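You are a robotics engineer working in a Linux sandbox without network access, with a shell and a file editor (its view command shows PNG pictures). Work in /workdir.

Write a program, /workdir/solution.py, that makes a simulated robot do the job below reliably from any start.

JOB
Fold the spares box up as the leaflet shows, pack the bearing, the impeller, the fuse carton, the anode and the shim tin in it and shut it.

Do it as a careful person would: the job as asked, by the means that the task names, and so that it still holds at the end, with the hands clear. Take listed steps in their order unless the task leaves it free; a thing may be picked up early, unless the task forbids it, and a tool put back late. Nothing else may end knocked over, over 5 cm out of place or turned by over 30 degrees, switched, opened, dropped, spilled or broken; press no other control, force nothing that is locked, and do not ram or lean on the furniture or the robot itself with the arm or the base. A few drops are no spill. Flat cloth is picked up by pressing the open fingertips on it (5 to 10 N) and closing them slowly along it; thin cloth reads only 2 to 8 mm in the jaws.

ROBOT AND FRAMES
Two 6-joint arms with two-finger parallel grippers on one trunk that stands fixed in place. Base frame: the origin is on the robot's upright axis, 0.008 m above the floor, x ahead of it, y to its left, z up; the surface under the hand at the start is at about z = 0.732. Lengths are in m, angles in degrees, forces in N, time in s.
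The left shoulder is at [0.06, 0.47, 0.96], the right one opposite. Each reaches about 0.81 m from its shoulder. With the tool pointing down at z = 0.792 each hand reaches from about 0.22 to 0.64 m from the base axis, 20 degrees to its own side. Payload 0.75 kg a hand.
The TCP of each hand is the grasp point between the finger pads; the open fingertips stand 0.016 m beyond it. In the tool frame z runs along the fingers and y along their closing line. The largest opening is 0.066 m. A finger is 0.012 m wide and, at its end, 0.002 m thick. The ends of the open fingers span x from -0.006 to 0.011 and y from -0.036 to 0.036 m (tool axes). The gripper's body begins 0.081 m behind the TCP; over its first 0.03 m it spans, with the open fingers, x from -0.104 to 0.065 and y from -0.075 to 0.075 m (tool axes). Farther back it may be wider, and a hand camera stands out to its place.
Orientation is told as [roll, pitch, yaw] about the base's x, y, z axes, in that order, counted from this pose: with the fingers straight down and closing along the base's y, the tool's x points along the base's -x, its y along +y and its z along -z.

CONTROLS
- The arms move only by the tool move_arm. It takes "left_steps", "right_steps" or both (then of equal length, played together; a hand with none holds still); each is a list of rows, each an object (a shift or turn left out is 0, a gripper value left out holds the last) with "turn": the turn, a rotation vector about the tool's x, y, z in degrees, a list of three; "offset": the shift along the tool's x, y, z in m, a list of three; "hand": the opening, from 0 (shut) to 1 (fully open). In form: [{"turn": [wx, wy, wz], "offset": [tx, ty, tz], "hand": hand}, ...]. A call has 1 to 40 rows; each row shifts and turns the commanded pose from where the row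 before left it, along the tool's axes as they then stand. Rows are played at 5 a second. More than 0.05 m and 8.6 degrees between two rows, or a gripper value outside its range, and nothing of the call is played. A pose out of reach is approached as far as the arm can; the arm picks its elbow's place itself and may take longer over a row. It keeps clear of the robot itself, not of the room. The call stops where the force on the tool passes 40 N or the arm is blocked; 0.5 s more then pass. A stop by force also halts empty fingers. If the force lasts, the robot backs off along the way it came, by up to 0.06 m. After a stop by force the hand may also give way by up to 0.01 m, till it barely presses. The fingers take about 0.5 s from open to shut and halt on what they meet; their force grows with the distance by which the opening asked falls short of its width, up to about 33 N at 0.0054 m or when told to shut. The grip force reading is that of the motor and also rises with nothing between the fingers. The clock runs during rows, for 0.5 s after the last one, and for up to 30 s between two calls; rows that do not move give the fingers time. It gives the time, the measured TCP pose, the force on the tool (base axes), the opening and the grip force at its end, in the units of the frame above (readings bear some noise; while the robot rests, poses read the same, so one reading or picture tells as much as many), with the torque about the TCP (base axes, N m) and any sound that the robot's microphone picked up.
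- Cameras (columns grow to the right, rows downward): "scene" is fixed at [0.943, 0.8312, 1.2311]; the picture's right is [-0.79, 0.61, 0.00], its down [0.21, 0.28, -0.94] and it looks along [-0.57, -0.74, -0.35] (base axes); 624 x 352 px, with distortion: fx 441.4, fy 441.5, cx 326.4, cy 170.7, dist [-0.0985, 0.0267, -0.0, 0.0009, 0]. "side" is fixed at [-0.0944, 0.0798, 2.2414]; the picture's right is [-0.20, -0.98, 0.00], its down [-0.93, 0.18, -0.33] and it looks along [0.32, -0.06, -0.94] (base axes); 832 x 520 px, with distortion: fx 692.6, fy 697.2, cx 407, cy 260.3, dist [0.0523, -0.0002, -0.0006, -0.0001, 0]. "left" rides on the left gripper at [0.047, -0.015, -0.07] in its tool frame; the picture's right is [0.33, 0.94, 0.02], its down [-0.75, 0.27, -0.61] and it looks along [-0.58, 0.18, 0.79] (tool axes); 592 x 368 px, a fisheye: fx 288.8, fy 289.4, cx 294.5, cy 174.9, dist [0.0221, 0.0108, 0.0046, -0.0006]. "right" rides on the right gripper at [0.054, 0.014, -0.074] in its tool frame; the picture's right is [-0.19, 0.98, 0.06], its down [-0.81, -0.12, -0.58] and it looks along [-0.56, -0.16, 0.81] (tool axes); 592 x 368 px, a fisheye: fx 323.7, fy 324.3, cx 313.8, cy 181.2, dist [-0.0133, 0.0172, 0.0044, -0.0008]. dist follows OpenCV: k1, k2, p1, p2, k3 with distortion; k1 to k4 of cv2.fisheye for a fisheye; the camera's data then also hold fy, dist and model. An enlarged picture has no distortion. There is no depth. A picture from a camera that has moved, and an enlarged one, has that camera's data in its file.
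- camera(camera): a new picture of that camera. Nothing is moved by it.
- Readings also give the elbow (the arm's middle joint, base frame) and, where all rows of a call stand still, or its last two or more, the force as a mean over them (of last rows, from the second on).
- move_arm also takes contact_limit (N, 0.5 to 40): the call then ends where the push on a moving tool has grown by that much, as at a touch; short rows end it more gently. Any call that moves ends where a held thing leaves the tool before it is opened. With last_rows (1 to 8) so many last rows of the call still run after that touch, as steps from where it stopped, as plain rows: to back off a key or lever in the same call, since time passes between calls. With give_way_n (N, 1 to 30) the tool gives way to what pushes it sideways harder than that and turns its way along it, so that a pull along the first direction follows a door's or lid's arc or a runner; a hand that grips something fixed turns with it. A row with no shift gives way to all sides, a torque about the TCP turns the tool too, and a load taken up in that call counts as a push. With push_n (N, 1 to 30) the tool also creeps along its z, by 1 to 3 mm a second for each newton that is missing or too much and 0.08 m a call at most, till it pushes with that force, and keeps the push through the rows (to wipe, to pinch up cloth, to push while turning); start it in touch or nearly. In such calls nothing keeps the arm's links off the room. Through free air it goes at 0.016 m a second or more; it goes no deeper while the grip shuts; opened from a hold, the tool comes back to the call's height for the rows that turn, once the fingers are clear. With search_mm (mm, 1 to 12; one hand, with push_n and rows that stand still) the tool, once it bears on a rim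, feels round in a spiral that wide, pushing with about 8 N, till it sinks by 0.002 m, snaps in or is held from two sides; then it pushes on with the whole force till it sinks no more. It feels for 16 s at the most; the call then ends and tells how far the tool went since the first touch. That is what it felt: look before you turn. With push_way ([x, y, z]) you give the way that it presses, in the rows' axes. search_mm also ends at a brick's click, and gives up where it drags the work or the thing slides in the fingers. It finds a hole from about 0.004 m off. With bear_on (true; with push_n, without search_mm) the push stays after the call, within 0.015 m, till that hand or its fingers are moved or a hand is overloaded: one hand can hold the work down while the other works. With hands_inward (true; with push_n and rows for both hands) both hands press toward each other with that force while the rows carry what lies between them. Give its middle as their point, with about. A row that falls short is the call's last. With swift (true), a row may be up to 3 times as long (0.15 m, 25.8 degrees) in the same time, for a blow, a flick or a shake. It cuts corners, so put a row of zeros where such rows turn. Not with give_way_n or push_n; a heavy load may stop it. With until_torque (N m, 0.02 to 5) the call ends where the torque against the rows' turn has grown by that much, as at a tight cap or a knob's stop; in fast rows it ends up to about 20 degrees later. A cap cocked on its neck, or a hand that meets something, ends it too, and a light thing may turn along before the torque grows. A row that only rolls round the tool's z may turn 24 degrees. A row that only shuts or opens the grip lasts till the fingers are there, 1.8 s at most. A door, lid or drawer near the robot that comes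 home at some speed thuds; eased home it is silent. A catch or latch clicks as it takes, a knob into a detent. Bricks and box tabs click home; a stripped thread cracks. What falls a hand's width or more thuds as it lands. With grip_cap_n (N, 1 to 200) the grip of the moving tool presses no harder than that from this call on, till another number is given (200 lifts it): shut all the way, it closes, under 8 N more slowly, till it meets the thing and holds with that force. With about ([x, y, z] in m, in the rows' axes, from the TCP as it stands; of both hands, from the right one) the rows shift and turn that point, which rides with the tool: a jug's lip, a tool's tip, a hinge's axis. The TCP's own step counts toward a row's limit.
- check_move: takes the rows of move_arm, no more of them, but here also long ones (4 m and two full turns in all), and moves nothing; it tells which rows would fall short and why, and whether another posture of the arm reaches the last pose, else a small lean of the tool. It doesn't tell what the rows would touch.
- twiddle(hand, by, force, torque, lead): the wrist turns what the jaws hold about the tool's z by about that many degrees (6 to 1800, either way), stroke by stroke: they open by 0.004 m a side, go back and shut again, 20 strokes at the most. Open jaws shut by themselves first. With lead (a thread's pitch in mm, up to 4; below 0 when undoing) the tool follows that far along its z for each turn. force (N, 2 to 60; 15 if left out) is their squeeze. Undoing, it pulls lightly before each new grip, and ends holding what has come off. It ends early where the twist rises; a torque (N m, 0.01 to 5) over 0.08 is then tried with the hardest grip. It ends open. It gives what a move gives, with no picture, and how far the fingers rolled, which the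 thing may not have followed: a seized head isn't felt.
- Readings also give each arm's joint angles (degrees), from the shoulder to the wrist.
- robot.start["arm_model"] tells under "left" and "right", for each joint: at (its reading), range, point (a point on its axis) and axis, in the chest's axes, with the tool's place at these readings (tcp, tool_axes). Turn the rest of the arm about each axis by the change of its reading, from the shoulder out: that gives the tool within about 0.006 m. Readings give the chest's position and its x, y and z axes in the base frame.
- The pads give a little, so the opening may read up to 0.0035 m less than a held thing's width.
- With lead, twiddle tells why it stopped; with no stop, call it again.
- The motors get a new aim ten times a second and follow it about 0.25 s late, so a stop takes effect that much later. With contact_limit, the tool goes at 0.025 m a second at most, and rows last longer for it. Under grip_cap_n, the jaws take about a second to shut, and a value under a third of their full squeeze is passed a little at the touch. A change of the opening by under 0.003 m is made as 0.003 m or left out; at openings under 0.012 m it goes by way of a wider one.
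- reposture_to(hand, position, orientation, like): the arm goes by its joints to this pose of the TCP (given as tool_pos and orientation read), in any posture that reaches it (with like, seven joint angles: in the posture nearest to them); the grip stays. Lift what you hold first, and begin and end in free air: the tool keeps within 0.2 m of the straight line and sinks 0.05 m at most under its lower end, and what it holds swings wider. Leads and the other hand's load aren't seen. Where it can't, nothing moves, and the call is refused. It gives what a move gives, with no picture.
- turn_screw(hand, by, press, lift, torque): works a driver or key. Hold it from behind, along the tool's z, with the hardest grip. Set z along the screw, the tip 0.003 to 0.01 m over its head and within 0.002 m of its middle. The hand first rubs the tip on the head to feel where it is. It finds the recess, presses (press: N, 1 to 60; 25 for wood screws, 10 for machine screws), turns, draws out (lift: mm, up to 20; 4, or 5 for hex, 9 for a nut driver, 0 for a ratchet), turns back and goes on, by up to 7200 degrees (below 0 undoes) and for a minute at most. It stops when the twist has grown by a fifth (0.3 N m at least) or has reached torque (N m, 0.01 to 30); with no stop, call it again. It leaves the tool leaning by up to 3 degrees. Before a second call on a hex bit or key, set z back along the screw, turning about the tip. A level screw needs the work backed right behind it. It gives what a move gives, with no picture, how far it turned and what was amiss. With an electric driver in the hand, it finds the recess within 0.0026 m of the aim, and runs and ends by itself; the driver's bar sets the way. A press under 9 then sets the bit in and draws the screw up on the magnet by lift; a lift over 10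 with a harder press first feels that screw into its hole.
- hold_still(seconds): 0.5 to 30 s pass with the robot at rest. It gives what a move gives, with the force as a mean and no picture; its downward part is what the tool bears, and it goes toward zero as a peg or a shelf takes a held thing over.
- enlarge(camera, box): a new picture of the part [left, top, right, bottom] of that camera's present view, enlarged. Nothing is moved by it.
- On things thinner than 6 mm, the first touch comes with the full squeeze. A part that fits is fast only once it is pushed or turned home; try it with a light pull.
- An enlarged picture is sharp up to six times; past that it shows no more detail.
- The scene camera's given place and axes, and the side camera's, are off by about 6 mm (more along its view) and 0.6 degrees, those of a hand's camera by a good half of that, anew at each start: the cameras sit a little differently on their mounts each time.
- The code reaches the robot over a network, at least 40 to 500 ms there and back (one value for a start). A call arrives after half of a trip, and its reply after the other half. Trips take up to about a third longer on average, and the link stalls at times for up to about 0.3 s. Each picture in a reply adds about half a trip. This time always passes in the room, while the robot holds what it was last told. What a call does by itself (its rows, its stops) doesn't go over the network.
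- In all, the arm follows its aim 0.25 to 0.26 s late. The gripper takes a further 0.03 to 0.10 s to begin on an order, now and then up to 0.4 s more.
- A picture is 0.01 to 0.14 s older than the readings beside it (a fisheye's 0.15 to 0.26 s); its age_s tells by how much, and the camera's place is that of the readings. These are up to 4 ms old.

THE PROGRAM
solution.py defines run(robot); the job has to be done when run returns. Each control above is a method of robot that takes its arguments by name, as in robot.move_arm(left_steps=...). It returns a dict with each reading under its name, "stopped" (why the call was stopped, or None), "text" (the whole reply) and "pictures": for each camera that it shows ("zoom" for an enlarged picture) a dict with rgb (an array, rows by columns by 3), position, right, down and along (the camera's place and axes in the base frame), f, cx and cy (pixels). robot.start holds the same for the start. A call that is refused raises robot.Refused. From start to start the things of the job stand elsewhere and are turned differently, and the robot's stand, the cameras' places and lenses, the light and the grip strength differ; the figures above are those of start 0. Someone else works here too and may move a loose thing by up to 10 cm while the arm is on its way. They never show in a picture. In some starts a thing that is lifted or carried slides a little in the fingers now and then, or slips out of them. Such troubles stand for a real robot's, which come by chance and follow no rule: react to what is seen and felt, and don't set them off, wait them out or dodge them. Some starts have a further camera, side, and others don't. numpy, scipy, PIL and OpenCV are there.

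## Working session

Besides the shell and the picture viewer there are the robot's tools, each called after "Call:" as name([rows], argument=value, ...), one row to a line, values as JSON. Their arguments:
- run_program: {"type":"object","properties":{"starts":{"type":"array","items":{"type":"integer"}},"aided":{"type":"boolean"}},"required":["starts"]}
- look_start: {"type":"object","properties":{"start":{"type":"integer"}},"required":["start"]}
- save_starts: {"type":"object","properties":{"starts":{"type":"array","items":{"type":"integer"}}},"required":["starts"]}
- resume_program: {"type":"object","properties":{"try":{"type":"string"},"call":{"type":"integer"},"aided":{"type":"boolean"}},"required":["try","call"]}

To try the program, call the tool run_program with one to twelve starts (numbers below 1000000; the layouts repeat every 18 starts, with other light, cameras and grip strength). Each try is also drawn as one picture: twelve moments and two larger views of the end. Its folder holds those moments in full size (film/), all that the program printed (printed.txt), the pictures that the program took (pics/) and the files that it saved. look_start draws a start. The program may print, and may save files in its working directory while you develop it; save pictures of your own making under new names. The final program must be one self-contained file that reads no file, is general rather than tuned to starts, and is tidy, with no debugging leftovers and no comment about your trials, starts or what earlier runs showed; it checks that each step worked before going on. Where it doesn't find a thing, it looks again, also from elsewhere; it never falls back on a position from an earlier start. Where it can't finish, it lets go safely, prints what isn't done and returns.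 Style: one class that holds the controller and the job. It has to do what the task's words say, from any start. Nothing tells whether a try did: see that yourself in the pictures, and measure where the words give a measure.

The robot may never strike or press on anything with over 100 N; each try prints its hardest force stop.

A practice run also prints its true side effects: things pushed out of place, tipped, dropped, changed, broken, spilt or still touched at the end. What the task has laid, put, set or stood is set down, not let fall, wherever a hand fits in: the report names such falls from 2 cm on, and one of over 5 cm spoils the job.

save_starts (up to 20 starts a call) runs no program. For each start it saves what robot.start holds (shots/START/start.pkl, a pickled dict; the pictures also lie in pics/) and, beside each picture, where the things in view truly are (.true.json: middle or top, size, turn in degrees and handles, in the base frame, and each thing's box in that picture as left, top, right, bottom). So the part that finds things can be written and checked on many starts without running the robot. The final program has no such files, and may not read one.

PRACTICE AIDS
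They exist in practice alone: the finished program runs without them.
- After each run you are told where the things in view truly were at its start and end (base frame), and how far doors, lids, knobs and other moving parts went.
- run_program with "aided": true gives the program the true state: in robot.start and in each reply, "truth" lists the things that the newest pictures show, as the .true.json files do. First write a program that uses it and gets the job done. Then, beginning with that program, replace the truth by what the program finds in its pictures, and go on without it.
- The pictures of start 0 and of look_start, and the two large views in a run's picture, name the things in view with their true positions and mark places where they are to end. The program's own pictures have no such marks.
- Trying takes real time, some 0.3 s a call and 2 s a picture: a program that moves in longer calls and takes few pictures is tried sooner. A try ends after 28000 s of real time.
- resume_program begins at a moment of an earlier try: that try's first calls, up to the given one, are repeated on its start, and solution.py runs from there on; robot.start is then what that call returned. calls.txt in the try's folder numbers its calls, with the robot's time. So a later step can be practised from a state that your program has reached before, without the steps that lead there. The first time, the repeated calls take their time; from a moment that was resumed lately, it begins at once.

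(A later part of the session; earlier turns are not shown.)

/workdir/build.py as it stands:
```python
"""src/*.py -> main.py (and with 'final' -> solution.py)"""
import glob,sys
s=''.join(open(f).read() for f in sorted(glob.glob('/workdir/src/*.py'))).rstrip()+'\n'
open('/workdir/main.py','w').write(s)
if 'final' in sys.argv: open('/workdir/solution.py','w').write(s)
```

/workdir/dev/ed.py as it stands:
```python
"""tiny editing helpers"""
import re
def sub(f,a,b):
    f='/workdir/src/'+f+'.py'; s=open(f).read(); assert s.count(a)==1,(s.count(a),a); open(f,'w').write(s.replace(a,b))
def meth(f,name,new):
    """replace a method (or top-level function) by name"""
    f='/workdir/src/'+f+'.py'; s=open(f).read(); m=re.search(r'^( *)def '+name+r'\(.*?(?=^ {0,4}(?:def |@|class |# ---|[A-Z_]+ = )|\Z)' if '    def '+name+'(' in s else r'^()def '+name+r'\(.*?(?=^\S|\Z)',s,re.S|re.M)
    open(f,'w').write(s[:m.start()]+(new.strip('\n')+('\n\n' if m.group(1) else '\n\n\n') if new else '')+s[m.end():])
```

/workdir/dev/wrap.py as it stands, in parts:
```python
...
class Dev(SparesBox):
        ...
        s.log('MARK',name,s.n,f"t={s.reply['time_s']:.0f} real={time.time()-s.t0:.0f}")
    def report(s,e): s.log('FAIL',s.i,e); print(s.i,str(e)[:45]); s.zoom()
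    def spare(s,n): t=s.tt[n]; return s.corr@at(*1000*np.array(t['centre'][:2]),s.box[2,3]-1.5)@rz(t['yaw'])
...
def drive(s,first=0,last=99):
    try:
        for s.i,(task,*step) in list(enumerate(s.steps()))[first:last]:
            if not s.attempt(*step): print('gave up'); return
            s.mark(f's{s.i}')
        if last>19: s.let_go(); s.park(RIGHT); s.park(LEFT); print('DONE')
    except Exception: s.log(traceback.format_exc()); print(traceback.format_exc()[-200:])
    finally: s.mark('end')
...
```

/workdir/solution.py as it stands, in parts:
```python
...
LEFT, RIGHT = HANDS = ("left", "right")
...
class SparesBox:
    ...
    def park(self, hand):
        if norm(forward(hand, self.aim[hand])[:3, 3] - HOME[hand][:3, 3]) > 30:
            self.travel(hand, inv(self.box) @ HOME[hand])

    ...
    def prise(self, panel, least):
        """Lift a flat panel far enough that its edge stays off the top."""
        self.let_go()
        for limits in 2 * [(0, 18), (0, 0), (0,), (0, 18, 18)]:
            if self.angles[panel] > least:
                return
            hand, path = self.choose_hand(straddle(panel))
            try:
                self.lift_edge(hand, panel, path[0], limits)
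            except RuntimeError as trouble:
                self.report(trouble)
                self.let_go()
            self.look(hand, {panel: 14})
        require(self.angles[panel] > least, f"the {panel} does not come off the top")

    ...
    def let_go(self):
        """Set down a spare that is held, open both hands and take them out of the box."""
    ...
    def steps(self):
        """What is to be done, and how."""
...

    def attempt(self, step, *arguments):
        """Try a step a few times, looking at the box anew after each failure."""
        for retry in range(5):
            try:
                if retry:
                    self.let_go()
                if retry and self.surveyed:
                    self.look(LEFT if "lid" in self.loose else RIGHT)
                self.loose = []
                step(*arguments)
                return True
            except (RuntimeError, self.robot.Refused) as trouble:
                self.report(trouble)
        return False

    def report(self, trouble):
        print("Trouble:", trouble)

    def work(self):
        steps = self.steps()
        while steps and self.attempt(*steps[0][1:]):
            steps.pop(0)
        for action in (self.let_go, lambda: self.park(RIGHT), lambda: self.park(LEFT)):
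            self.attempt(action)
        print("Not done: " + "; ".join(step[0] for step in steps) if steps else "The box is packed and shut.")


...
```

```bash
cd /workdir && python3 - <<'E'
import sys; sys.path.insert(0,'dev')
from ed import *
sub('e_job','''    def attempt(self, step, *arguments):''','''    def attempt(self, task, step, *arguments):''')
sub('e_job','''            except (RuntimeError, self.robot.Refused) as trouble:
                self.report(trouble)''','''            except (RuntimeError, self.robot.Refused) as trouble:
                self.report(task, trouble)''')
sub('e_job','''                self.report(trouble)
                self.let_go()''','''                self.report("lift the " + panel, trouble)
                self.let_go()''')
sub('e_job','''    def report(self, trouble):
        print("Trouble:", trouble)''','''    def report(self, task, trouble):
        print(f"A try to {task} failed: {trouble}")''')
sub('e_job','''        while steps and self.attempt(*steps[0][1:]):
            steps.pop(0)
        for action in (self.let_go, lambda: self.park(RIGHT), lambda: self.park(LEFT)):
            self.attempt(action)
''','''        while steps and self.attempt(*steps[0]):
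            steps.pop(0)
        self.attempt("let go", self.let_go)
        for hand in RIGHT, LEFT:
            self.attempt(f"park the {hand} hand", self.park, hand)
''')
s=open('dev/wrap.py').read()
s=s.replace("def report(s,e):","def report(s,task,e):").replace("if not s.attempt(*step)","if not s.attempt(task,*step)")
open('dev/wrap.py','w').write(s)
E
python3 build.py final && cp solution.py solution_109.py && rm -rf src_109 && cp -r src src_109; diff solution_105.py solution.py; python3 -m pyflakes solution.py 2>&1 | head; wc solution.py
```

```text
1579c1579
<                 self.report(trouble)
---
>                 self.report("lift the " + panel, trouble)
2015c2015
<     def attempt(self, step, *arguments):
---
>     def attempt(self, task, step, *arguments):
2027c2027
<                 self.report(trouble)
---
>                 self.report(task, trouble)
2030,2031c2030,2031
<     def report(self, trouble):
<         print("Trouble:", trouble)
---
>     def report(self, task, trouble):
>         print(f"A try to {task} failed: {trouble}")
2035c2035
<         while steps and self.attempt(*steps[0][1:]):
---
>         while steps and self.attempt(*steps[0]):
2037,2038c2037,2039
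<         for action in (self.let_go, lambda: self.park(RIGHT), lambda: self.park(LEFT)):
<             self.attempt(action)
---
>         self.attempt("let go", self.let_go)
>         for hand in RIGHT, LEFT:
>             self.attempt(f"park the {hand} hand", self.park, hand)
python3.13: No module named pyflakes
  2044  13800 111471 solution.py
```

Call:
run_program(starts=[1016,1008,1009,1003,1039,164,183,157,1000,1012,1013,1015])

```text
start 1016: the program ran to its end; ended at 2205 s after 701 calls; force stops 0; side effects: none; picture: runs/112_start1016/film.png
truly, at the start (base frame, m): spares box middle [0.254, -0.401, 0.751], turned -4.0 degrees; bearing middle [0.284, -0.702, 0.76], turned 117.0 degrees; spares box inside top [0.254, -0.399, 0.753], turned -4.0 degrees; impeller middle [0.387, -0.027, 0.76], turned 144.0 degrees; fuse carton middle [0.586, -0.186, 0.76], turned 133.0 degrees; anode middle [0.372, -0.739, 0.759], turned 162.0 degrees; shim tin middle [0.352, -0.86, 0.76], turned -105.0 degrees; spares box lid flap middle [0.275, -0.098, 0.751], turned to 0.0 degrees (shut 90.0, open 0.0); spares box right lid wing middle [0.379, -0.199, 0.751], turned to 0.0 degrees (shut 90.0, open 0.0); leaflet middle [0.541, -0.5, 0.883], turned -101.0 degrees; spares box lid middle [0.268, -0.194, 0.751], turned to 0.0 degrees (shut 90.0, open 0.0); spares box right side middle [0.375, -0.409, 0.751], turned to 0.0 degrees (shut 90.0, open 0.0); spares box right front ear middle [0.367, -0.516, 0.751], turned to -0.0 degrees (shut 90.0, open 0.0); spares box right back ear middle [0.382, -0.304, 0.751], turned to 0.0 degrees (shut 90.0, open 0.0); spares box left lid wing middle [0.158, -0.183, 0.751], turned to 0.0 degrees (shut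 90.0, open 0.0); spares box front wall middle [0.246, -0.507, 0.751], turned to -0.0 degrees (shut 90.0, open 0.0)
truly, at the end (base frame, m): spares box middle [0.402, -0.087, 0.751], turned 8.0 degrees; bearing middle [0.355, -0.127, 0.763], turned 148.0 degrees; spares box inside top [0.402, -0.085, 0.753], turned 8.0 degrees; impeller middle [0.348, -0.059, 0.763], turned 112.0 degrees; fuse carton middle [0.447, -0.109, 0.763], turned -142.0 degrees; anode middle [0.399, -0.085, 0.762], turned -157.0 degrees; shim tin middle [0.446, -0.045, 0.763], turned 101.0 degrees; leaflet middle [0.541, -0.501, 0.883], turned -101.0 degrees; spares box wall top middle [0.413, -0.165, 0.801], turned to 88.9 degrees (shut 90.0, open 0.0); spares box front wall middle [0.413, -0.168, 0.776], turned to 89.4 degrees (shut 90.0, open 0.0); spares box inner wall middle [0.412, -0.161, 0.776], turned to 90.3 degrees (shut 90.0, open 0.0); spares box lid flap middle [0.412, -0.156, 0.778], turned to 86.5 degrees (shut 90.0, open 0.0); spares box left side middle [0.307, -0.1, 0.776], turned to 90.4 degrees (shut 90.0, open 0.0); spares box left lid wing middle [0.312, -0.095, 0.781], turned to 93.7 degrees (shut 90.0, open 0.0); spares box lid middle [0.402, -0.08, 0.799], turned to 93.2 degrees (shut 90.0, open 0.0)
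truly, parts that move: spares box lid flap turns from 90 (shut) to 0 (open) degrees: 0 at the start, -41.1 to 101.8 on the way, 86.5 at the end; spares box right lid wing turns from 90 (shut) to 0 (open) degrees: 0 at the start, -0.1 to 172 on the way, 95.7 at the end; spares box lid turns from 90 (shut) to 0 (open) degrees: 0 at the start, -2.1 to 93.2 on the way, 93.2 at the end; spares box right side turns from 90 (shut) to 0 (open) degrees: 0 at the start, 0 to 140.7 on the way, 90.7 at the end; spares box right front ear turns from 90 (shut) to 0 (open) degrees: -0 at the start, -12.7 to 172 on the way, 89.6 at the end; spares box right back ear turns from 90 (shut) to 0 (open) degrees: 0 at the start, -12.7 to 172 on the way, 89.5 at the end; spares box left lid wing turns from 90 (shut) to 0 (open) degrees: 0 at the start, 0 to 172 on the way, 93.7 at the end; spares box front wall turns from 90 (shut) to 0 (open) degrees: -0 at the start, -0.1 to 91.4 on the way, 89.4 at the end
The box is packed and shut.

start 1008: the program ran to its end; ended at 2411 s after 785 calls; force stops 3, the hardest at 40 N; side effects: cb leaflet was pushed out of place; picture: runs/112_start1008/film.png
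truly, at the start (base frame, m): spares box middle [0.359, -0.493, 0.74], turned 0.0 degrees; bearing middle [0.683, -0.162, 0.749], turned 98.0 degrees; spares box inside top [0.359, -0.491, 0.742], turned 0.0 degrees; impeller middle [0.6, -0.794, 0.749], turned -150.0 degrees; fuse carton middle [0.375, -0.813, 0.749], turned -85.0 degrees; anode middle [0.513, -0.687, 0.748], turned 122.0 degrees; shim tin middle [0.488, 0.048, 0.749], turned -106.0 degrees; spares box back wall middle [0.358, -0.387, 0.74], turned to -0.0 degrees (shut 90.0, open 0.0); spares box lid flap middle [0.357, -0.189, 0.74], turned to 0.0 degrees (shut 90.0, open 0.0); spares box lid middle [0.358, -0.286, 0.74], turned to 0.0 degrees (shut 90.0, open 0.0); spares box left back ear middle [0.237, -0.388, 0.74], turned to 0.0 degrees (shut 90.0, open 0.0); spares box right back ear middle [0.479, -0.386, 0.74], turned to 0.0 degrees (shut 90.0, open 0.0); spares box left lid wing middle [0.247, -0.283, 0.74], turned to 0.0 degrees (shut 90.0, open 0.0); spares box right lid wing middle [0.468, -0.282, 0.74], turned to 0.0 degrees (shut 90.0, open 0.0); spares box left side middle [0.238, -0.494, 0.74], turned to 0.0 degrees (shut 90.0, open 0.0); spares box right side middle [0.48, -0.492, 0.74], turned to 0.0 degrees (shut 90.0, open 0.0)
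truly, at the end (base frame, m): spares box middle [0.358, -0.103, 0.74], turned 16.0 degrees; bearing middle [0.321, -0.148, 0.752], turned 14.0 degrees; spares box inside top [0.358, -0.101, 0.742], turned 16.0 degrees; impeller middle [0.299, -0.082, 0.752], turned 59.0 degrees; fuse carton middle [0.414, -0.114, 0.752], turned -59.0 degrees; anode middle [0.358, -0.1, 0.751], turned 106.0 degrees; shim tin middle [0.395, -0.048, 0.752], turned -63.0 degrees; spares box left front ear middle [0.314, -0.197, 0.765], turned to 89.6 degrees (shut 90.0, open 0.0); spares box wall top middle [0.38, -0.178, 0.79], turned to 85.2 degrees (shut 90.0, open 0.0); spares box front wall middle [0.38, -0.182, 0.765], turned to 89.4 degrees (shut 90.0, open 0.0); spares box inner wall middle [0.378, -0.175, 0.766], turned to 94.0 degrees (shut 90.0, open 0.0); spares box lid flap middle [0.377, -0.17, 0.769], turned to 86.9 degrees (shut 90.0, open 0.0); spares box left lid wing middle [0.269, -0.124, 0.77], turned to 92.4 degrees (shut 90.0, open 0.0); spares box left side middle [0.265, -0.129, 0.765], turned to 89.2 degrees (shut 90.0, open 0.0); spares box right front ear middle [0.444, -0.16, 0.765], turned to 89.6 degrees (shut 90.0, open 0.0); spares box lid middle [0.356, -0.096, 0.789], turned to 92.7 degrees (shut 90.0, open 0.0)
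truly, parts that move: spares box back wall turns from 90 (shut) to 0 (open) degrees: -0 at the start, -0.4 to 90.7 on the way, 87.5 at the end; spares box lid flap turns from 90 (shut) to 0 (open) degrees: 0 at the start, -40.9 to 110.8 on the way, 86.9 at the end; spares box lid turns from 90 (shut) to 0 (open) degrees: 0 at the start, -2 to 92.7 on the way, 92.7 at the end; spares box left back ear turns from 90 (shut) to 0 (open) degrees: 0 at the start, -55.7 to 172 on the way, 89.5 at the end; spares box right back ear turns from 90 (shut) to 0 (open) degrees: 0 at the start, -14.5 to 172 on the way, 89.4 at the end; spares box left lid wing turns from 90 (shut) to 0 (open) degrees: 0 at the start, 0 to 172 on the way, 92.4 at the end; spares box right lid wing turns from 90 (shut) to 0 (open) degrees: 0 at the start, 0 to 172 on the way, 93.6 at the end; spares box left side turns from 90 (shut) to 0 (open) degrees: 0 at the start, 0 to 154.3 on the way, 89.2 at the end
A try to pack the anode failed: stopped in row 8 (right hand): the force on the tool passed its limit at 40 N (the readings are from after the stop); the commanded pose is now the measured one
A try to pack the anode failed: stopped in row 12 (right hand): the force on the tool passed its limit at 40 N (the readings are from after the stop); the commanded pose is now the measured one
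A try to pack the anode failed: stopped in row 10 (right hand): the force on the tool passed its limit at 40 N (the readings are from after the stop); the commanded pose is now the measured one
The box is packed and shut.

start 1009: the program ran to its end; ended at 1813 s after 568 calls; force stops 0; side effects: none; picture: runs/112_start1009/film.png
truly, at the start (base frame, m): spares box middle [0.423, -0.094, 0.748], turned 26.0 degrees; bearing middle [0.55, -0.305, 0.757], turned -23.0 degrees; spares box inside top [0.422, -0.092, 0.75], turned 26.0 degrees; impeller middle [0.7, -0.313, 0.757], turned 121.0 degrees; fuse carton middle [0.514, 0.239, 0.757], turned -125.0 degrees; anode middle [0.668, 0.258, 0.756], turned 123.0 degrees; shim tin middle [0.586, -0.397, 0.757], turned -52.0 degrees; spares box left front ear middle [0.361, -0.243, 0.748], turned to -0.0 degrees (shut 90.0, open 0.0); spares box left lid wing middle [0.232, 0.047, 0.748], turned to 0.0 degrees (shut 90.0, open 0.0); spares box left side middle [0.314, -0.147, 0.748], turned to 0.0 degrees (shut 90.0, open 0.0); spares box wall top middle [0.481, -0.215, 0.748], turned to -0.0 degrees (shut 90.0, open 0.0); spares box lid middle [0.333, 0.093, 0.748], turned to -0.0 degrees (shut 90.0, open 0.0); spares box front wall middle [0.469, -0.19, 0.748], turned to -0.0 degrees (shut 90.0, open 0.0); spares box inner wall middle [0.493, -0.239, 0.748], turned to -0.0 degrees (shut 90.0, open 0.0); spares box left back ear middle [0.268, -0.051, 0.748], turned to 0.0 degrees (shut 90.0, open 0.0); spares box back wall middle [0.377, 0.002, 0.748], turned to -0.0 degrees (shut 90.0, open 0.0)
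truly, at the end (base frame, m): spares box middle [0.393, -0.039, 0.748], turned 11.0 degrees; bearing middle [0.349, -0.082, 0.76], turned 65.0 degrees; spares box inside top [0.393, -0.038, 0.75], turned 11.0 degrees; impeller middle [0.337, -0.013, 0.76], turned -129.0 degrees; fuse carton middle [0.434, 0.004, 0.76], turned -63.0 degrees; anode middle [0.39, -0.048, 0.759], turned 86.0 degrees; shim tin middle [0.446, -0.062, 0.76], turned -34.0 degrees; spares box left front ear middle [0.343, -0.13, 0.773], turned to 89.6 degrees (shut 90.0, open 0.0); spares box wall top middle [0.409, -0.116, 0.798], turned to 89.2 degrees (shut 90.0, open 0.0); spares box front wall middle [0.409, -0.12, 0.773], turned to 89.4 degrees (shut 90.0, open 0.0); spares box inner wall middle [0.408, -0.113, 0.774], turned to 89.9 degrees (shut 90.0, open 0.0); spares box lid flap middle [0.407, -0.108, 0.776], turned to 86.6 degrees (shut 90.0, open 0.0); spares box left side middle [0.299, -0.059, 0.773], turned to 90.0 degrees (shut 90.0, open 0.0); spares box left lid wing middle [0.304, -0.053, 0.778], turned to 94.8 degrees (shut 90.0, open 0.0); spares box right front ear middle [0.474, -0.103, 0.773], turned to 89.6 degrees (shut 90.0, open 0.0); spares box lid middle [0.392, -0.032, 0.797], turned to 93.0 degrees (shut 90.0, open 0.0)
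truly, parts that move: spares box left front ear turns from 90 (shut) to 0 (open) degrees: -0 at the start, -27.9 to 172 on the way, 89.6 at the end; spares box left lid wing turns from 90 (shut) to 0 (open) degrees: 0 at the start, 0 to 172 on the way, 94.8 at the end; spares box left side turns from 90 (shut) to 0 (open) degrees: 0 at the start, 0 to 146.8 on the way, 90 at the end; spares box wall top turns from 90 (shut) to 0 (open) degrees: -0 at the start, -0 to 97.4 on the way, 89.2 at the end; spares box lid turns from 90 (shut) to 0 (open) degrees: -0 at the start, -3.4 to 93 on the way, 93 at the end; spares box front wall turns from 90 (shut) to 0 (open) degrees: -0 at the start, -0.1 to 91.4 on the way, 89.4 at the end; spares box inner wall turns from 90 (shut) to 0 (open) degrees: -0 at the start, -0 to 110.9 on the way, 89.9 at the end; spares box left back ear turns from 90 (shut) to 0 (open) degrees: 0 at the start, -27.9 to 172 on the way, 89.4 at the end
The box is packed and shut.

start 1003: the program ran to its end; ended at 1862 s after 615 calls; force stops 1, the hardest at 40 N; side effects: none; picture: runs/112_start1003/film.png
truly, at the start (base frame, m): spares box middle [0.388, -0.189, 0.734], turned -4.0 degrees; bearing middle [0.538, -0.44, 0.743], turned -27.0 degrees; spares box inside top [0.388, -0.188, 0.735], turned -4.0 degrees; impeller middle [0.658, 0.22, 0.743], turned -86.0 degrees; fuse carton middle [0.41, -0.539, 0.742], turned -35.0 degrees; anode middle [0.701, -0.474, 0.742], turned -44.0 degrees; shim tin middle [0.553, 0.212, 0.742], turned 143.0 degrees; spares box lid middle [0.401, 0.017, 0.734], turned to 0.0 degrees (shut 90.0, open 0.0); spares box left lid wing middle [0.291, 0.028, 0.734], turned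 to 0.0 degrees (shut 90.0, open 0.0); spares box lid flap middle [0.407, 0.114, 0.734], turned to 0.0 degrees (shut 90.0, open 0.0); spares box back wall middle [0.394, -0.083, 0.734], turned to -0.0 degrees (shut 90.0, open 0.0); spares box left back ear middle [0.274, -0.076, 0.734], turned to 0.0 degrees (shut 90.0, open 0.0); spares box right lid wing middle [0.512, 0.013, 0.734], turned to 0.0 degrees (shut 90.0, open 0.0); spares box right back ear middle [0.515, -0.092, 0.734], turned to 0.0 degrees (shut 90.0, open 0.0); spares box inner wall middle [0.377, -0.351, 0.734], turned to -0.0 degrees (shut 90.0, open 0.0); spares box wall top middle [0.379, -0.323, 0.734], turned to -0.0 degrees (shut 90.0, open 0.0)
truly, at the end (base frame, m): spares box middle [0.372, -0.1, 0.734], turned 5.0 degrees; bearing middle [0.327, -0.14, 0.746], turned 56.0 degrees; spares box inside top [0.372, -0.098, 0.735], turned 5.0 degrees; impeller middle [0.325, -0.071, 0.746], turned -130.0 degrees; fuse carton middle [0.417, -0.126, 0.745], turned -145.0 degrees; anode middle [0.373, -0.102, 0.745], turned 37.0 degrees; shim tin middle [0.421, -0.065, 0.745], turned -164.0 degrees; spares box wall top middle [0.379, -0.178, 0.783], turned to 89.6 degrees (shut 90.0, open 0.0); spares box left front ear middle [0.312, -0.184, 0.759], turned to 89.6 degrees (shut 90.0, open 0.0); spares box front wall middle [0.379, -0.181, 0.759], turned to 89.4 degrees (shut 90.0, open 0.0); spares box inner wall middle [0.379, -0.174, 0.759], turned to 89.6 degrees (shut 90.0, open 0.0); spares box lid flap middle [0.378, -0.17, 0.761], turned to 86.5 degrees (shut 90.0, open 0.0); spares box right front ear middle [0.446, -0.172, 0.758], turned to 89.6 degrees (shut 90.0, open 0.0); spares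 box left side middle [0.276, -0.108, 0.759], turned to 89.3 degrees (shut 90.0, open 0.0); spares box left lid wing middle [0.281, -0.104, 0.763], turned to 92.9 degrees (shut 90.0, open 0.0); spares box lid middle [0.372, -0.093, 0.782], turned to 93.2 degrees (shut 90.0, open 0.0)
truly, parts that move: spares box lid turns from 90 (shut) to 0 (open) degrees: 0 at the start, -2 to 93.2 on the way, 93.2 at the end; spares box left lid wing turns from 90 (shut) to 0 (open) degrees: 0 at the start, -0.1 to 172 on the way, 92.9 at the end; spares box lid flap turns from 90 (shut) to 0 (open) degrees: 0 at the start, -40.6 to 105.1 on the way, 86.5 at the end; spares box back wall turns from 90 (shut) to 0 (open) degrees: -0 at the start, -0.3 to 90.9 on the way, 87.5 at the end; spares box left back ear turns from 90 (shut) to 0 (open) degrees: 0 at the start, -25.5 to 172 on the way, 89.5 at the end; spares box right lid wing turns from 90 (shut) to 0 (open) degrees: 0 at the start, 0 to 172 on the way, 94.3 at the end; spares box right back ear turns from 90 (shut) to 0 (open) degrees: 0 at the start, -13.8 to 172 on the way, 89.4 at the end; spares box inner wall turns from 90 (shut) to 0 (open) degrees: -0 at the start, -1.3 to 110.4 on the way, 89.6 at the end
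A try to fold in the far front ear failed: stopped in row 15 (left hand): the force on the tool passed its limit at 40 N (the readings are from after the stop); the commanded pose is now the measured one
A try to pack the fuse carton failed: stopped in row 17 (right hand): the held thing left the tool; the commanded pose is now the measured one
The box is packed and shut.

start 1039: the program ran to its end; ended at 1941 s after 608 calls; force stops 0; side effects: none; picture: runs/112_start1039/film.png
truly, at the start (base frame, m): spares box middle [0.337, -0.239, 0.735], turned -4.0 degrees; bearing middle [0.487, -0.49, 0.744], turned -27.0 degrees; spares box inside top [0.337, -0.237, 0.737], turned -4.0 degrees; impeller middle [0.608, 0.17, 0.744], turned -86.0 degrees; fuse carton middle [0.359, -0.588, 0.744], turned -35.0 degrees; anode middle [0.65, -0.524, 0.743], turned -44.0 degrees; shim tin middle [0.502, 0.162, 0.744], turned 143.0 degrees; spares box inner wall middle [0.326, -0.4, 0.735], turned to -0.0 degrees (shut 90.0, open 0.0); spares box wall top middle [0.328, -0.373, 0.735], turned to -0.0 degrees (shut 90.0, open 0.0); spares box left front ear middle [0.209, -0.338, 0.735], turned to -0.0 degrees (shut 90.0, open 0.0); spares box front wall middle [0.33, -0.345, 0.735], turned to -0.0 degrees (shut 90.0, open 0.0); spares box left side middle [0.216, -0.231, 0.735], turned to 0.0 degrees (shut 90.0, open 0.0); spares box right front ear middle [0.451, -0.354, 0.735], turned to -0.0 degrees (shut 90.0, open 0.0); spares box right side middle [0.458, -0.247, 0.735], turned to 0.0 degrees (shut 90.0, open 0.0); spares box left back ear middle [0.223, -0.125, 0.735], turned to 0.0 degrees (shut 90.0, open 0.0); spares box back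 wall middle [0.344, -0.133, 0.735], turned to -0.0 degrees (shut 90.0, open 0.0)
truly, at the end (base frame, m): spares box middle [0.368, -0.1, 0.735], turned 13.0 degrees; bearing middle [0.327, -0.145, 0.747], turned 61.0 degrees; spares box inside top [0.368, -0.098, 0.737], turned 13.0 degrees; impeller middle [0.316, -0.078, 0.747], turned -121.0 degrees; fuse carton middle [0.426, -0.113, 0.747], turned -65.0 degrees; anode middle [0.369, -0.104, 0.746], turned -92.0 degrees; shim tin middle [0.408, -0.056, 0.747], turned -148.0 degrees; spares box left front ear middle [0.32, -0.192, 0.76], turned to 89.6 degrees (shut 90.0, open 0.0); spares box wall top middle [0.386, -0.177, 0.785], turned to 89.8 degrees (shut 90.0, open 0.0); spares box front wall middle [0.387, -0.18, 0.76], turned to 89.4 degrees (shut 90.0, open 0.0); spares box inner wall middle [0.385, -0.173, 0.76], turned to 89.4 degrees (shut 90.0, open 0.0); spares box lid flap middle [0.384, -0.169, 0.764], turned to 86.9 degrees (shut 90.0, open 0.0); spares box left side middle [0.274, -0.122, 0.76], turned to 89.2 degrees (shut 90.0, open 0.0); spares box left lid wing middle [0.28, -0.117, 0.765], turned to 97.5 degrees (shut 90.0, open 0.0); spares box right front ear middle [0.451, -0.161, 0.76], turned to 89.6 degrees (shut 90.0, open 0.0); spares box lid middle [0.366, -0.093, 0.784], turned to 92.8 degrees (shut 90.0, open 0.0)
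truly, parts that move: spares box inner wall turns from 90 (shut) to 0 (open) degrees: -0 at the start, -0 to 109.4 on the way, 89.4 at the end; spares box wall top turns from 90 (shut) to 0 (open) degrees: -0 at the start, -0 to 97.4 on the way, 89.8 at the end; spares box left front ear turns from 90 (shut) to 0 (open) degrees: -0 at the start, -20.5 to 172 on the way, 89.6 at the end; spares box front wall turns from 90 (shut) to 0 (open) degrees: -0 at the start, -2.2 to 91.4 on the way, 89.4 at the end; spares box left side turns from 90 (shut) to 0 (open) degrees: 0 at the start, 0 to 143.7 on the way, 89.2 at the end; spares box right front ear turns from 90 (shut) to 0 (open) degrees: -0 at the start, -12.2 to 172 on the way, 89.6 at the end; spares box right side turns from 90 (shut) to 0 (open) degrees: 0 at the start, 0 to 140.5 on the way, 90.3 at the end; spares box left back ear turns from 90 (shut) to 0 (open) degrees: 0 at the start, -20.5 to 172 on the way, 89.4 at the end
The box is packed and shut.

start 164: the program ran to its end; ended at 2754 s after 892 calls; force stops 1, the hardest at 40 N; side effects: none; picture: runs/112_start164/film.png
truly, at the start (base frame, m): spares box middle [0.464, -0.074, 0.749], turned 30.0 degrees; bearing middle [0.558, 0.352, 0.757], turned 147.0 degrees; spares box inside top [0.463, -0.072, 0.75], turned 30.0 degrees; impeller middle [0.29, 0.448, 0.758], turned 40.0 degrees; fuse carton middle [0.607, -0.324, 0.757], turned -31.0 degrees; anode middle [0.777, -0.229, 0.757], turned -60.0 degrees; shim tin middle [0.742, -0.372, 0.757], turned 136.0 degrees; spares box left front ear middle [0.412, -0.227, 0.749], turned to -0.0 degrees (shut 90.0, open 0.0); spares box left side middle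 [0.358, -0.134, 0.749], turned to 0.0 degrees (shut 90.0, open 0.0); spares box lid flap middle [0.313, 0.19, 0.749], turned to 0.0 degrees (shut 90.0, open 0.0); spares box lid middle [0.361, 0.106, 0.749], turned to 0.0 degrees (shut 90.0, open 0.0); spares box front wall middle [0.516, -0.166, 0.749], turned to -0.0 degrees (shut 90.0, open 0.0); spares box wall top middle [0.53, -0.191, 0.749], turned to -0.0 degrees (shut 90.0, open 0.0); spares box left lid wing middle [0.263, 0.054, 0.749], turned to 0.0 degrees (shut 90.0, open 0.0); spares box inner wall middle [0.544, -0.214, 0.749], turned to -0.0 degrees (shut 90.0, open 0.0); spares box right lid wing middle [0.456, 0.164, 0.749], turned to 0.0 degrees (shut 90.0, open 0.0)
truly, at the end (base frame, m): spares box middle [0.446, -0.055, 0.749], turned 27.0 degrees; bearing middle [0.391, -0.046, 0.76], turned 47.0 degrees; spares box inside top [0.446, -0.054, 0.75], turned 27.0 degrees; impeller middle [0.48, -0.008, 0.761], turned -124.0 degrees; fuse carton middle [0.417, -0.103, 0.76], turned -48.0 degrees; anode middle [0.446, -0.058, 0.76], turned 43.0 degrees; shim tin middle [0.504, -0.06, 0.76], turned 158.0 degrees; spares box left front ear middle [0.422, -0.156, 0.773], turned to 89.6 degrees (shut 90.0, open 0.0); spares box left side middle [0.36, -0.099, 0.773], turned to 89.4 degrees (shut 90.0, open 0.0); spares box wall top middle [0.482, -0.125, 0.798], turned to 89.6 degrees (shut 90.0, open 0.0); spares box left lid wing middle [0.364, -0.093, 0.777], turned to 93.7 degrees (shut 90.0, open 0.0); spares box front wall middle [0.484, -0.128, 0.773], turned to 89.4 degrees (shut 90.0, open 0.0); spares box inner wall middle [0.48, -0.122, 0.774], turned to 89.6 degrees (shut 90.0, open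 0.0); spares box lid flap middle [0.478, -0.118, 0.774], turned to 86.0 degrees (shut 90.0, open 0.0); spares box lid middle [0.443, -0.049, 0.796], turned to 93.7 degrees (shut 90.0, open 0.0)
truly, parts that move: spares box left front ear turns from 90 (shut) to 0 (open) degrees: -0 at the start, -28 to 172 on the way, 89.6 at the end; spares box left side turns from 90 (shut) to 0 (open) degrees: 0 at the start, 0 to 147 on the way, 89.4 at the end; spares box lid flap turns from 90 (shut) to 0 (open) degrees: 0 at the start, -17.5 to 101.4 on the way, 86 at the end; spares box lid turns from 90 (shut) to 0 (open) degrees: 0 at the start, -1.7 to 93.7 on the way, 93.7 at the end; spares box front wall turns from 90 (shut) to 0 (open) degrees: -0 at the start, -0.1 to 91.4 on the way, 89.4 at the end; spares box wall top turns from 90 (shut) to 0 (open) degrees: -0 at the start, -0 to 97.5 on the way, 89.6 at the end; spares box left lid wing turns from 90 (shut) to 0 (open) degrees: 0 at the start, 0 to 172 on the way, 93.7 at the end; spares box inner wall turns from 90 (shut) to 0 (open) degrees: -0 at the start, -0.5 to 109.8 on the way, 89.6 at the end
A try to find the blank failed: the blank's outline does not match
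A try to find the blank failed: the blank's outline does not match
A try to find the blank failed: the left hand does not reach
A try to find the blank failed: the blank's outline does not match
A try to fold in the far front ear failed: stopped in row 14 (left hand): the force on the tool passed its limit at 40 N (the readings are from after the stop); the commanded pose is now the measured one
The box is packed and shut.

start 183: the program ran to its end; ended at 1810 s after 643 calls; force stops 1, the hardest at 42 N; side effects: none; picture: runs/112_start183/film.png
truly, at the start (base frame, m): spares box middle [0.3, -0.286, 0.751], turned -10.0 degrees; bearing middle [0.553, -0.059, 0.76], turned 79.0 degrees; spares box inside top [0.3, -0.285, 0.753], turned -10.0 degrees; impeller middle [0.22, -0.577, 0.76], turned -119.0 degrees; fuse carton middle [0.367, -0.547, 0.76], turned -8.0 degrees; anode middle [0.488, 0.125, 0.759], turned -170.0 degrees; shim tin middle [0.291, -0.638, 0.76], turned 142.0 degrees; spares box lid middle [0.334, -0.082, 0.751], turned to 0.0 degrees (shut 90.0, open 0.0); spares box left lid wing middle [0.225, -0.061, 0.751], turned to 0.0 degrees (shut 90.0, open 0.0); spares box lid flap middle [0.35, 0.013, 0.751], turned to 0.0 degrees (shut 90.0, open 0.0); spares box back wall middle [0.317, -0.182, 0.751], turned to -0.0 degrees (shut 90.0, open 0.0); spares box left back ear middle [0.198, -0.162, 0.751], turned to 0.0 degrees (shut 90.0, open 0.0); spares box right lid wing middle [0.444, -0.097, 0.751], turned to 0.0 degrees (shut 90.0, open 0.0); spares box front wall middle [0.282, -0.391, 0.751], turned to -0.0 degrees (shut 90.0, open 0.0); spares box wall top middle [0.278, -0.419, 0.751], turned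 to -0.0 degrees (shut 90.0, open 0.0); spares box inner wall middle [0.273, -0.446, 0.751], turned to -0.0 degrees (shut 90.0, open 0.0)
truly, at the end (base frame, m): spares box middle [0.381, -0.033, 0.751], turned -19.0 degrees; bearing middle [0.323, -0.048, 0.763], turned 61.0 degrees; spares box inside top [0.381, -0.032, 0.753], turned -19.0 degrees; impeller middle [0.415, -0.081, 0.763], turned 22.0 degrees; fuse carton middle [0.342, 0.021, 0.763], turned 102.0 degrees; anode middle [0.379, -0.033, 0.762], turned 71.0 degrees; shim tin middle [0.438, -0.016, 0.763], turned 129.0 degrees; leaflet middle [0.546, -0.377, 0.883], turned -98.0 degrees; spares box wall top middle [0.356, -0.108, 0.8], turned to 90.7 degrees (shut 90.0, open 0.0); spares box front wall middle [0.355, -0.111, 0.776], turned to 89.4 degrees (shut 90.0, open 0.0); spares box right front ear middle [0.42, -0.129, 0.776], turned to 89.6 degrees (shut 90.0, open 0.0); spares box inner wall middle [0.357, -0.104, 0.776], turned to 88.5 degrees (shut 90.0, open 0.0); spares box lid flap middle [0.359, -0.1, 0.779], turned to 86.6 degrees (shut 90.0, open 0.0); spares box left back ear middle [0.341, 0.063, 0.776], turned to 89.5 degrees (shut 90.0, open 0.0); spares box back wall middle [0.407, 0.045, 0.776], turned to 87.5 degrees (shut 90.0, open 0.0); spares box lid middle [0.383, -0.026, 0.8], turned to 93.1 degrees (shut 90.0, open 0.0)
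truly, parts that move: spares box lid turns from 90 (shut) to 0 (open) degrees: 0 at the start, -3.4 to 93.1 on the way, 93.1 at the end; spares box left lid wing turns from 90 (shut) to 0 (open) degrees: 0 at the start, 0 to 172 on the way, 92.8 at the end; spares box lid flap turns from 90 (shut) to 0 (open) degrees: 0 at the start, -18.4 to 105.8 on the way, 86.6 at the end; spares box back wall turns from 90 (shut) to 0 (open) degrees: -0 at the start, -0 to 90.7 on the way, 87.5 at the end; spares box left back ear turns from 90 (shut) to 0 (open) degrees: 0 at the start, -24.2 to 172 on the way, 89.5 at the end; spares box right lid wing turns from 90 (shut) to 0 (open) degrees: 0 at the start, 0 to 172 on the way, 91.9 at the end; spares box front wall turns from 90 (shut) to 0 (open) degrees: -0 at the start, -0.2 to 91.3 on the way, 89.4 at the end; spares box wall top turns from 90 (shut) to 0 (open) degrees: -0 at the start, -0.2 to 97.2 on the way, 90.7 at the end
A try to fold in the far front ear failed: stopped in row 14 (left hand): the force on the tool passed its limit at 42 N (the readings are from after the stop); the commanded pose is now the measured one
The box is packed and shut.

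start 157: the program ran to its end; ended at 1810 s after 651 calls; force stops 1, the hardest at 40 N; side effects: none; picture: runs/112_start157/film.png
truly, at the start (base frame, m): spares box middle [0.288, -0.188, 0.748], turned -4.0 degrees; bearing middle [0.438, -0.439, 0.757], turned -27.0 degrees; spares box inside top [0.288, -0.187, 0.75], turned -4.0 degrees; impeller middle [0.558, 0.221, 0.757], turned -86.0 degrees; fuse carton middle [0.31, -0.537, 0.757], turned -35.0 degrees; anode middle [0.601, -0.473, 0.756], turned -44.0 degrees; shim tin middle [0.453, 0.213, 0.757], turned 143.0 degrees; spares box lid middle [0.301, 0.019, 0.748], turned to 0.0 degrees (shut 90.0, open 0.0); spares box right lid wing middle [0.412, 0.015, 0.748], turned to 0.0 degrees (shut 90.0, open 0.0); spares box back wall middle [0.295, -0.082, 0.748], turned to -0.0 degrees (shut 90.0, open 0.0); spares box lid flap middle [0.307, 0.115, 0.748], turned to 0.0 degrees (shut 90.0, open 0.0); spares box right back ear middle [0.415, -0.091, 0.748], turned to 0.0 degrees (shut 90.0, open 0.0); spares box left lid wing middle [0.191, 0.029, 0.748], turned to 0.0 degrees (shut 90.0, open 0.0); spares box left back ear middle [0.174, -0.075, 0.748], turned to 0.0 degrees (shut 90.0, open 0.0); spares box inner wall middle [0.277, -0.349, 0.748], turned to -0.0 degrees (shut 90.0, open 0.0); spares box wall top middle [0.279, -0.322, 0.748], turned to -0.0 degrees (shut 90.0, open 0.0)
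truly, at the end (base frame, m): spares box middle [0.361, -0.015, 0.748], turned -4.0 degrees; bearing middle [0.311, -0.043, 0.76], turned -10.0 degrees; spares box inside top [0.361, -0.013, 0.75], turned -4.0 degrees; impeller middle [0.315, 0.024, 0.76], turned -140.0 degrees; fuse carton middle [0.409, -0.045, 0.76], turned 70.0 degrees; anode middle [0.359, -0.014, 0.759], turned 86.0 degrees; shim tin middle [0.407, 0.014, 0.76], turned -140.0 degrees; spares box wall top middle [0.355, -0.093, 0.797], turned to 89.3 degrees (shut 90.0, open 0.0); spares box front wall middle [0.355, -0.096, 0.773], turned to 89.4 degrees (shut 90.0, open 0.0); spares box left front ear middle [0.288, -0.088, 0.773], turned to 89.6 degrees (shut 90.0, open 0.0); spares box inner wall middle [0.356, -0.089, 0.773], turned to 89.9 degrees (shut 90.0, open 0.0); spares box lid flap middle [0.356, -0.085, 0.777], turned to 87.1 degrees (shut 90.0, open 0.0); spares box left back ear middle [0.298, 0.069, 0.773], turned to 89.4 degrees (shut 90.0, open 0.0); spares box right front ear middle [0.422, -0.098, 0.772], turned to 89.6 degrees (shut 90.0, open 0.0); spares box back wall middle [0.368, 0.068, 0.773], turned to 87.4 degrees (shut 90.0, open 0.0); leaflet middle [0.596, -0.153, 0.879], turned -91.0 degrees
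truly, parts that move: spares box lid turns from 90 (shut) to 0 (open) degrees: 0 at the start, -3.5 to 92.5 on the way, 92.5 at the end; spares box right lid wing turns from 90 (shut) to 0 (open) degrees: 0 at the start, 0 to 172 on the way, 92 at the end; spares box back wall turns from 90 (shut) to 0 (open) degrees: -0 at the start, -0.2 to 90.7 on the way, 87.4 at the end; spares box lid flap turns from 90 (shut) to 0 (open) degrees: 0 at the start, -19 to 118.4 on the way, 87.1 at the end; spares box right back ear turns from 90 (shut) to 0 (open) degrees: 0 at the start, -12.6 to 172 on the way, 89.5 at the end; spares box left lid wing turns from 90 (shut) to 0 (open) degrees: 0 at the start, -0.2 to 172 on the way, 92.1 at the end; spares box left back ear turns from 90 (shut) to 0 (open) degrees: 0 at the start, -22.7 to 172 on the way, 89.4 at the end; spares box inner wall turns from 90 (shut) to 0 (open) degrees: -0 at the start, -0 to 110.6 on the way, 89.9 at the end
A try to fold in the far front ear failed: stopped in row 14 (left hand): the force on the tool passed its limit at 40 N (the readings are from after the stop); the commanded pose is now the measured one
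The box is packed and shut.

start 1000: the program ran to its end; ended at 1836 s after 618 calls; force stops 0; side effects: none; picture: runs/112_start1000/film.png
truly, at the start (base frame, m): spares box middle [0.302, -0.155, 0.737], turned 4.0 degrees; bearing middle [0.495, -0.4, 0.746], turned 20.0 degrees; spares box inside top [0.302, -0.153, 0.739], turned 4.0 degrees; impeller middle [0.422, 0.303, 0.746], turned -161.0 degrees; fuse carton middle [0.36, -0.386, 0.746], turned -127.0 degrees; anode middle [0.257, -0.447, 0.745], turned -30.0 degrees; shim tin middle [0.408, 0.204, 0.746], turned 11.0 degrees; spares box inner wall middle [0.314, -0.316, 0.737], turned to -0.0 degrees (shut 90.0, open 0.0); spares box right lid wing middle [0.396, 0.064, 0.737], turned to 0.0 degrees (shut 90.0, open 0.0); spares box right back ear middle [0.414, -0.04, 0.737], turned to 0.0 degrees (shut 90.0, open 0.0); spares box lid middle [0.286, 0.052, 0.737], turned to 0.0 degrees (shut 90.0, open 0.0); spares box wall top middle [0.312, -0.288, 0.737], turned to -0.0 degrees (shut 90.0, open 0.0); spares box back wall middle [0.294, -0.049, 0.737], turned to -0.0 degrees (shut 90.0, open 0.0); spares box front wall middle [0.31, -0.261, 0.737], turned to -0.0 degrees (shut 90.0, open 0.0); spares box left front ear middle [0.189, -0.271, 0.737], turned to -0.0 degrees (shut 90.0, open 0.0); spares box lid flap middle [0.279, 0.148, 0.737], turned to 0.0 degrees (shut 90.0, open 0.0)
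truly, at the end (base frame, m): spares box middle [0.358, -0.107, 0.737], turned -9.0 degrees; bearing middle [0.305, -0.133, 0.749], turned 86.0 degrees; spares box inside top [0.358, -0.105, 0.739], turned -9.0 degrees; impeller middle [0.317, -0.064, 0.749], turned 96.0 degrees; fuse carton middle [0.397, -0.143, 0.749], turned -159.0 degrees; anode middle [0.355, -0.111, 0.748], turned 22.0 degrees; shim tin middle [0.411, -0.086, 0.749], turned 94.0 degrees; spares box wall top middle [0.345, -0.184, 0.787], turned to 86.4 degrees (shut 90.0, open 0.0); spares box front wall middle [0.345, -0.188, 0.762], turned to 89.4 degrees (shut 90.0, open 0.0); spares box lid flap middle [0.346, -0.176, 0.767], turned to 87.3 degrees (shut 90.0, open 0.0); spares box inner wall middle [0.346, -0.181, 0.763], turned to 92.8 degrees (shut 90.0, open 0.0); spares box left front ear middle [0.278, -0.173, 0.762], turned to 89.6 degrees (shut 90.0, open 0.0); spares box right front ear middle [0.412, -0.195, 0.762], turned to 89.6 degrees (shut 90.0, open 0.0); spares box lid middle [0.359, -0.1, 0.787], turned to 92.3 degrees (shut 90.0, open 0.0); spares box left lid wing middle [0.269, -0.088, 0.768], turned to 92.7 degrees (shut 90.0, open 0.0); spares box right lid wing middle [0.448, -0.118, 0.768], turned to 94.6 degrees (shut 90.0, open 0.0)
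truly, parts that move: spares box inner wall turns from 90 (shut) to 0 (open) degrees: -0 at the start, -0.3 to 109.8 on the way, 92.8 at the end; spares box right lid wing turns from 90 (shut) to 0 (open) degrees: 0 at the start, -0.1 to 172 on the way, 94.6 at the end; spares box right back ear turns from 90 (shut) to 0 (open) degrees: 0 at the start, -12.4 to 172 on the way, 89.4 at the end; spares box lid turns from 90 (shut) to 0 (open) degrees: 0 at the start, -2.4 to 92.3 on the way, 92.3 at the end; spares box wall top turns from 90 (shut) to 0 (open) degrees: -0 at the start, -0 to 97.3 on the way, 86.4 at the end; spares box back wall turns from 90 (shut) to 0 (open) degrees: -0 at the start, -0.8 to 90.8 on the way, 87.4 at the end; spares box front wall turns from 90 (shut) to 0 (open) degrees: -0 at the start, -0.1 to 91.4 on the way, 89.4 at the end; spares box left front ear turns from 90 (shut) to 0 (open) degrees: -0 at the start, -59.3 to 172 on the way, 89.6 at the end
The box is packed and shut.

start 1012: the program ran to its end; ended at 1924 s after 642 calls; force stops 1, the hardest at 40 N; side effects: none; picture: runs/112_start1012/film.png
truly, at the start (base frame, m): spares box middle [0.326, -0.084, 0.736], turned 3.0 degrees; bearing middle [0.323, -0.407, 0.745], turned 136.0 degrees; spares box inside top [0.326, -0.083, 0.737], turned 3.0 degrees; impeller middle [0.401, -0.387, 0.745], turned 66.0 degrees; fuse carton middle [0.491, -0.451, 0.744], turned -120.0 degrees; anode middle [0.455, 0.272, 0.744], turned -22.0 degrees; shim tin middle [0.552, 0.155, 0.744], turned -145.0 degrees; spares box inner wall middle [0.333, -0.246, 0.736], turned to -0.0 degrees (shut 90.0, open 0.0); spares box wall top middle [0.331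, -0.219, 0.736], turned to -0.0 degrees (shut 90.0, open 0.0); spares box front wall middle [0.33, -0.191, 0.736], turned to -0.0 degrees (shut 90.0, open 0.0); spares box right front ear middle [0.451, -0.187, 0.736], turned to -0.0 degrees (shut 90.0, open 0.0); spares box back wall middle [0.321, 0.022, 0.736], turned to -0.0 degrees (shut 90.0, open 0.0); leaflet middle [0.585, -0.143, 0.867], turned -93.0 degrees; spares box left back ear middle [0.2, 0.016, 0.736], turned to 0.0 degrees (shut 90.0, open 0.0); spares box lid middle [0.317, 0.123, 0.736], turned to 0.0 degrees (shut 90.0, open 0.0); spares box left lid wing middle [0.206, 0.121, 0.736], turned to 0.0 degrees (shut 90.0, open 0.0)
truly, at the end (base frame, m): spares box middle [0.341, -0.002, 0.736], turned -5.0 degrees; bearing middle [0.288, -0.029, 0.748], turned -170.0 degrees; spares box inside top [0.341, -0.001, 0.737], turned -5.0 degrees; impeller middle [0.389, -0.038, 0.748], turned 159.0 degrees; fuse carton middle [0.295, 0.038, 0.747], turned 115.0 degrees; anode middle [0.344, 0.002, 0.747], turned 25.0 degrees; shim tin middle [0.386, 0.027, 0.747], turned -139.0 degrees; spares box wall top middle [0.334, -0.081, 0.785], turned to 89.7 degrees (shut 90.0, open 0.0); spares box left back ear middle [0.278, 0.081, 0.761], turned to 89.5 degrees (shut 90.0, open 0.0); spares box front wall middle [0.334, -0.084, 0.761], turned to 89.4 degrees (shut 90.0, open 0.0); spares box back wall middle [0.347, 0.08, 0.761], turned to 87.5 degrees (shut 90.0, open 0.0); spares box inner wall middle [0.335, -0.077, 0.761], turned to 89.5 degrees (shut 90.0, open 0.0); spares box left front ear middle [0.267, -0.075, 0.761], turned to 89.6 degrees (shut 90.0, open 0.0); spares box lid flap middle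 [0.335, -0.072, 0.763], turned to 86.6 degrees (shut 90.0, open 0.0); spares box right front ear middle [0.401, -0.086, 0.76], turned to 89.6 degrees (shut 90.0, open 0.0); leaflet middle [0.586, -0.143, 0.867], turned -93.0 degrees
truly, parts that move: spares box inner wall turns from 90 (shut) to 0 (open) degrees: -0 at the start, -0.8 to 110.6 on the way, 89.5 at the end; spares box wall top turns from 90 (shut) to 0 (open) degrees: -0 at the start, -0 to 98 on the way, 89.7 at the end; spares box front wall turns from 90 (shut) to 0 (open) degrees: -0 at the start, -0.1 to 91.3 on the way, 89.4 at the end; spares box right front ear turns from 90 (shut) to 0 (open) degrees: -0 at the start, -3.5 to 172 on the way, 89.6 at the end; spares box back wall turns from 90 (shut) to 0 (open) degrees: -0 at the start, -0.3 to 90.7 on the way, 87.5 at the end; spares box left back ear turns from 90 (shut) to 0 (open) degrees: 0 at the start, -29.1 to 172 on the way, 89.5 at the end; spares box lid turns from 90 (shut) to 0 (open) degrees: 0 at the start, -4.9 to 93.1 on the way, 93.1 at the end; spares box left lid wing turns from 90 (shut) to 0 (open) degrees: 0 at the start, 0 to 172 on the way, 95.5 at the end
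A try to fold in the near front ear failed: stopped in row 15 (left hand): the force on the tool passed its limit at 40 N (the readings are from after the stop); the commanded pose is now the measured one
The box is packed and shut.

start 1013: the program ran to its end; ended at 1790 s after 646 calls; force stops 1, the hardest at 43 N; side effects: none; picture: runs/112_start1013/film.png
truly, at the start (base frame, m): spares box middle [0.363, -0.234, 0.74], turned 7.0 degrees; bearing middle [0.649, -0.39, 0.748], turned 46.0 degrees; spares box inside top [0.363, -0.232, 0.741], turned 7.0 degrees; impeller middle [0.48, 0.186, 0.749], turned -111.0 degrees; fuse carton middle [0.401, 0.303, 0.748], turned 103.0 degrees; anode middle [0.519, -0.41, 0.748], turned -55.0 degrees; shim tin middle [0.447, -0.489, 0.748], turned 22.0 degrees; spares box front wall middle [0.376, -0.339, 0.74], turned to -0.0 degrees (shut 90.0, open 0.0); spares box wall top middle [0.38, -0.367, 0.74], turned to -0.0 degrees (shut 90.0, open 0.0); spares box inner wall middle [0.383, -0.394, 0.74], turned to -0.0 degrees (shut 90.0, open 0.0); spares box right front ear middle [0.496, -0.326, 0.74], turned to -0.0 degrees (shut 90.0, open 0.0); spares box left front ear middle [0.256, -0.355, 0.74], turned to -0.0 degrees (shut 90.0, open 0.0); spares box lid flap middle [0.326, 0.068, 0.74], turned to 0.0 degrees (shut 90.0, open 0.0); spares box right side middle [0.483, -0.219, 0.74], turned to 0.0 degrees (shut 90.0, open 0.0); spares box left side middle [0.243, -0.249, 0.74], turned to 0.0 degrees (shut 90.0, open 0.0); spares box lid middle [0.338, -0.028, 0.74], turned to 0.0 degrees (shut 90.0, open 0.0)
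truly, at the end (base frame, m): spares box middle [0.355, -0.111, 0.74], turned -10.0 degrees; bearing middle [0.301, -0.136, 0.751], turned -156.0 degrees; spares box inside top [0.355, -0.11, 0.741], turned -10.0 degrees; impeller middle [0.316, -0.071, 0.752], turned -146.0 degrees; fuse carton middle [0.406, -0.093, 0.751], turned -72.0 degrees; anode middle [0.389, -0.154, 0.751], turned 20.0 degrees; shim tin middle [0.357, -0.116, 0.751], turned 167.0 degrees; spares box wall top middle [0.341, -0.189, 0.789], turned to 89.9 degrees (shut 90.0, open 0.0); spares box front wall middle [0.34, -0.192, 0.764], turned to 89.4 degrees (shut 90.0, open 0.0); spares box inner wall middle [0.341, -0.185, 0.765], turned to 89.3 degrees (shut 90.0, open 0.0); spares box lid flap middle [0.342, -0.18, 0.767], turned to 86.7 degrees (shut 90.0, open 0.0); spares box right front ear middle [0.407, -0.2, 0.764], turned to 89.6 degrees (shut 90.0, open 0.0); spares box left front ear middle [0.274, -0.176, 0.765], turned to 89.6 degrees (shut 90.0, open 0.0); spares box lid middle [0.356, -0.104, 0.788], turned to 93.0 degrees (shut 90.0, open 0.0); spares box right lid wing middle [0.445, -0.123, 0.769], turned to 93.8 degrees (shut 90.0, open 0.0); spares box left lid wing middle [0.265, -0.091, 0.769], turned to 92.1 degrees (shut 90.0, open 0.0)
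truly, parts that move: spares box front wall turns from 90 (shut) to 0 (open) degrees: -0 at the start, -0.1 to 91.4 on the way, 89.4 at the end; spares box wall top turns from 90 (shut) to 0 (open) degrees: -0 at the start, -0 to 97.9 on the way, 89.9 at the end; spares box inner wall turns from 90 (shut) to 0 (open) degrees: -0 at the start, -1.3 to 110 on the way, 89.3 at the end; spares box right front ear turns from 90 (shut) to 0 (open) degrees: -0 at the start, -10.6 to 172 on the way, 89.6 at the end; spares box left front ear turns from 90 (shut) to 0 (open) degrees: -0 at the start, -43.1 to 172 on the way, 89.6 at the end; spares box lid flap turns from 90 (shut) to 0 (open) degrees: 0 at the start, -31.1 to 105 on the way, 86.7 at the end; spares box right side turns from 90 (shut) to 0 (open) degrees: 0 at the start, 0 to 139.7 on the way, 90.2 at the end; spares box left side turns from 90 (shut) to 0 (open) degrees: 0 at the start, 0 to 150.8 on the way, 89.3 at the end
A try to lift the far side failed: stopped in row 8 (right hand): the force on the tool passed its limit at 43 N (the readings are from after the stop); the commanded pose is now the measured one
The box is packed and shut.

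start 1015: the program ran to its end; ended at 1838 s after 574 calls; force stops 0; side effects: none; picture: runs/112_start1015/film.png
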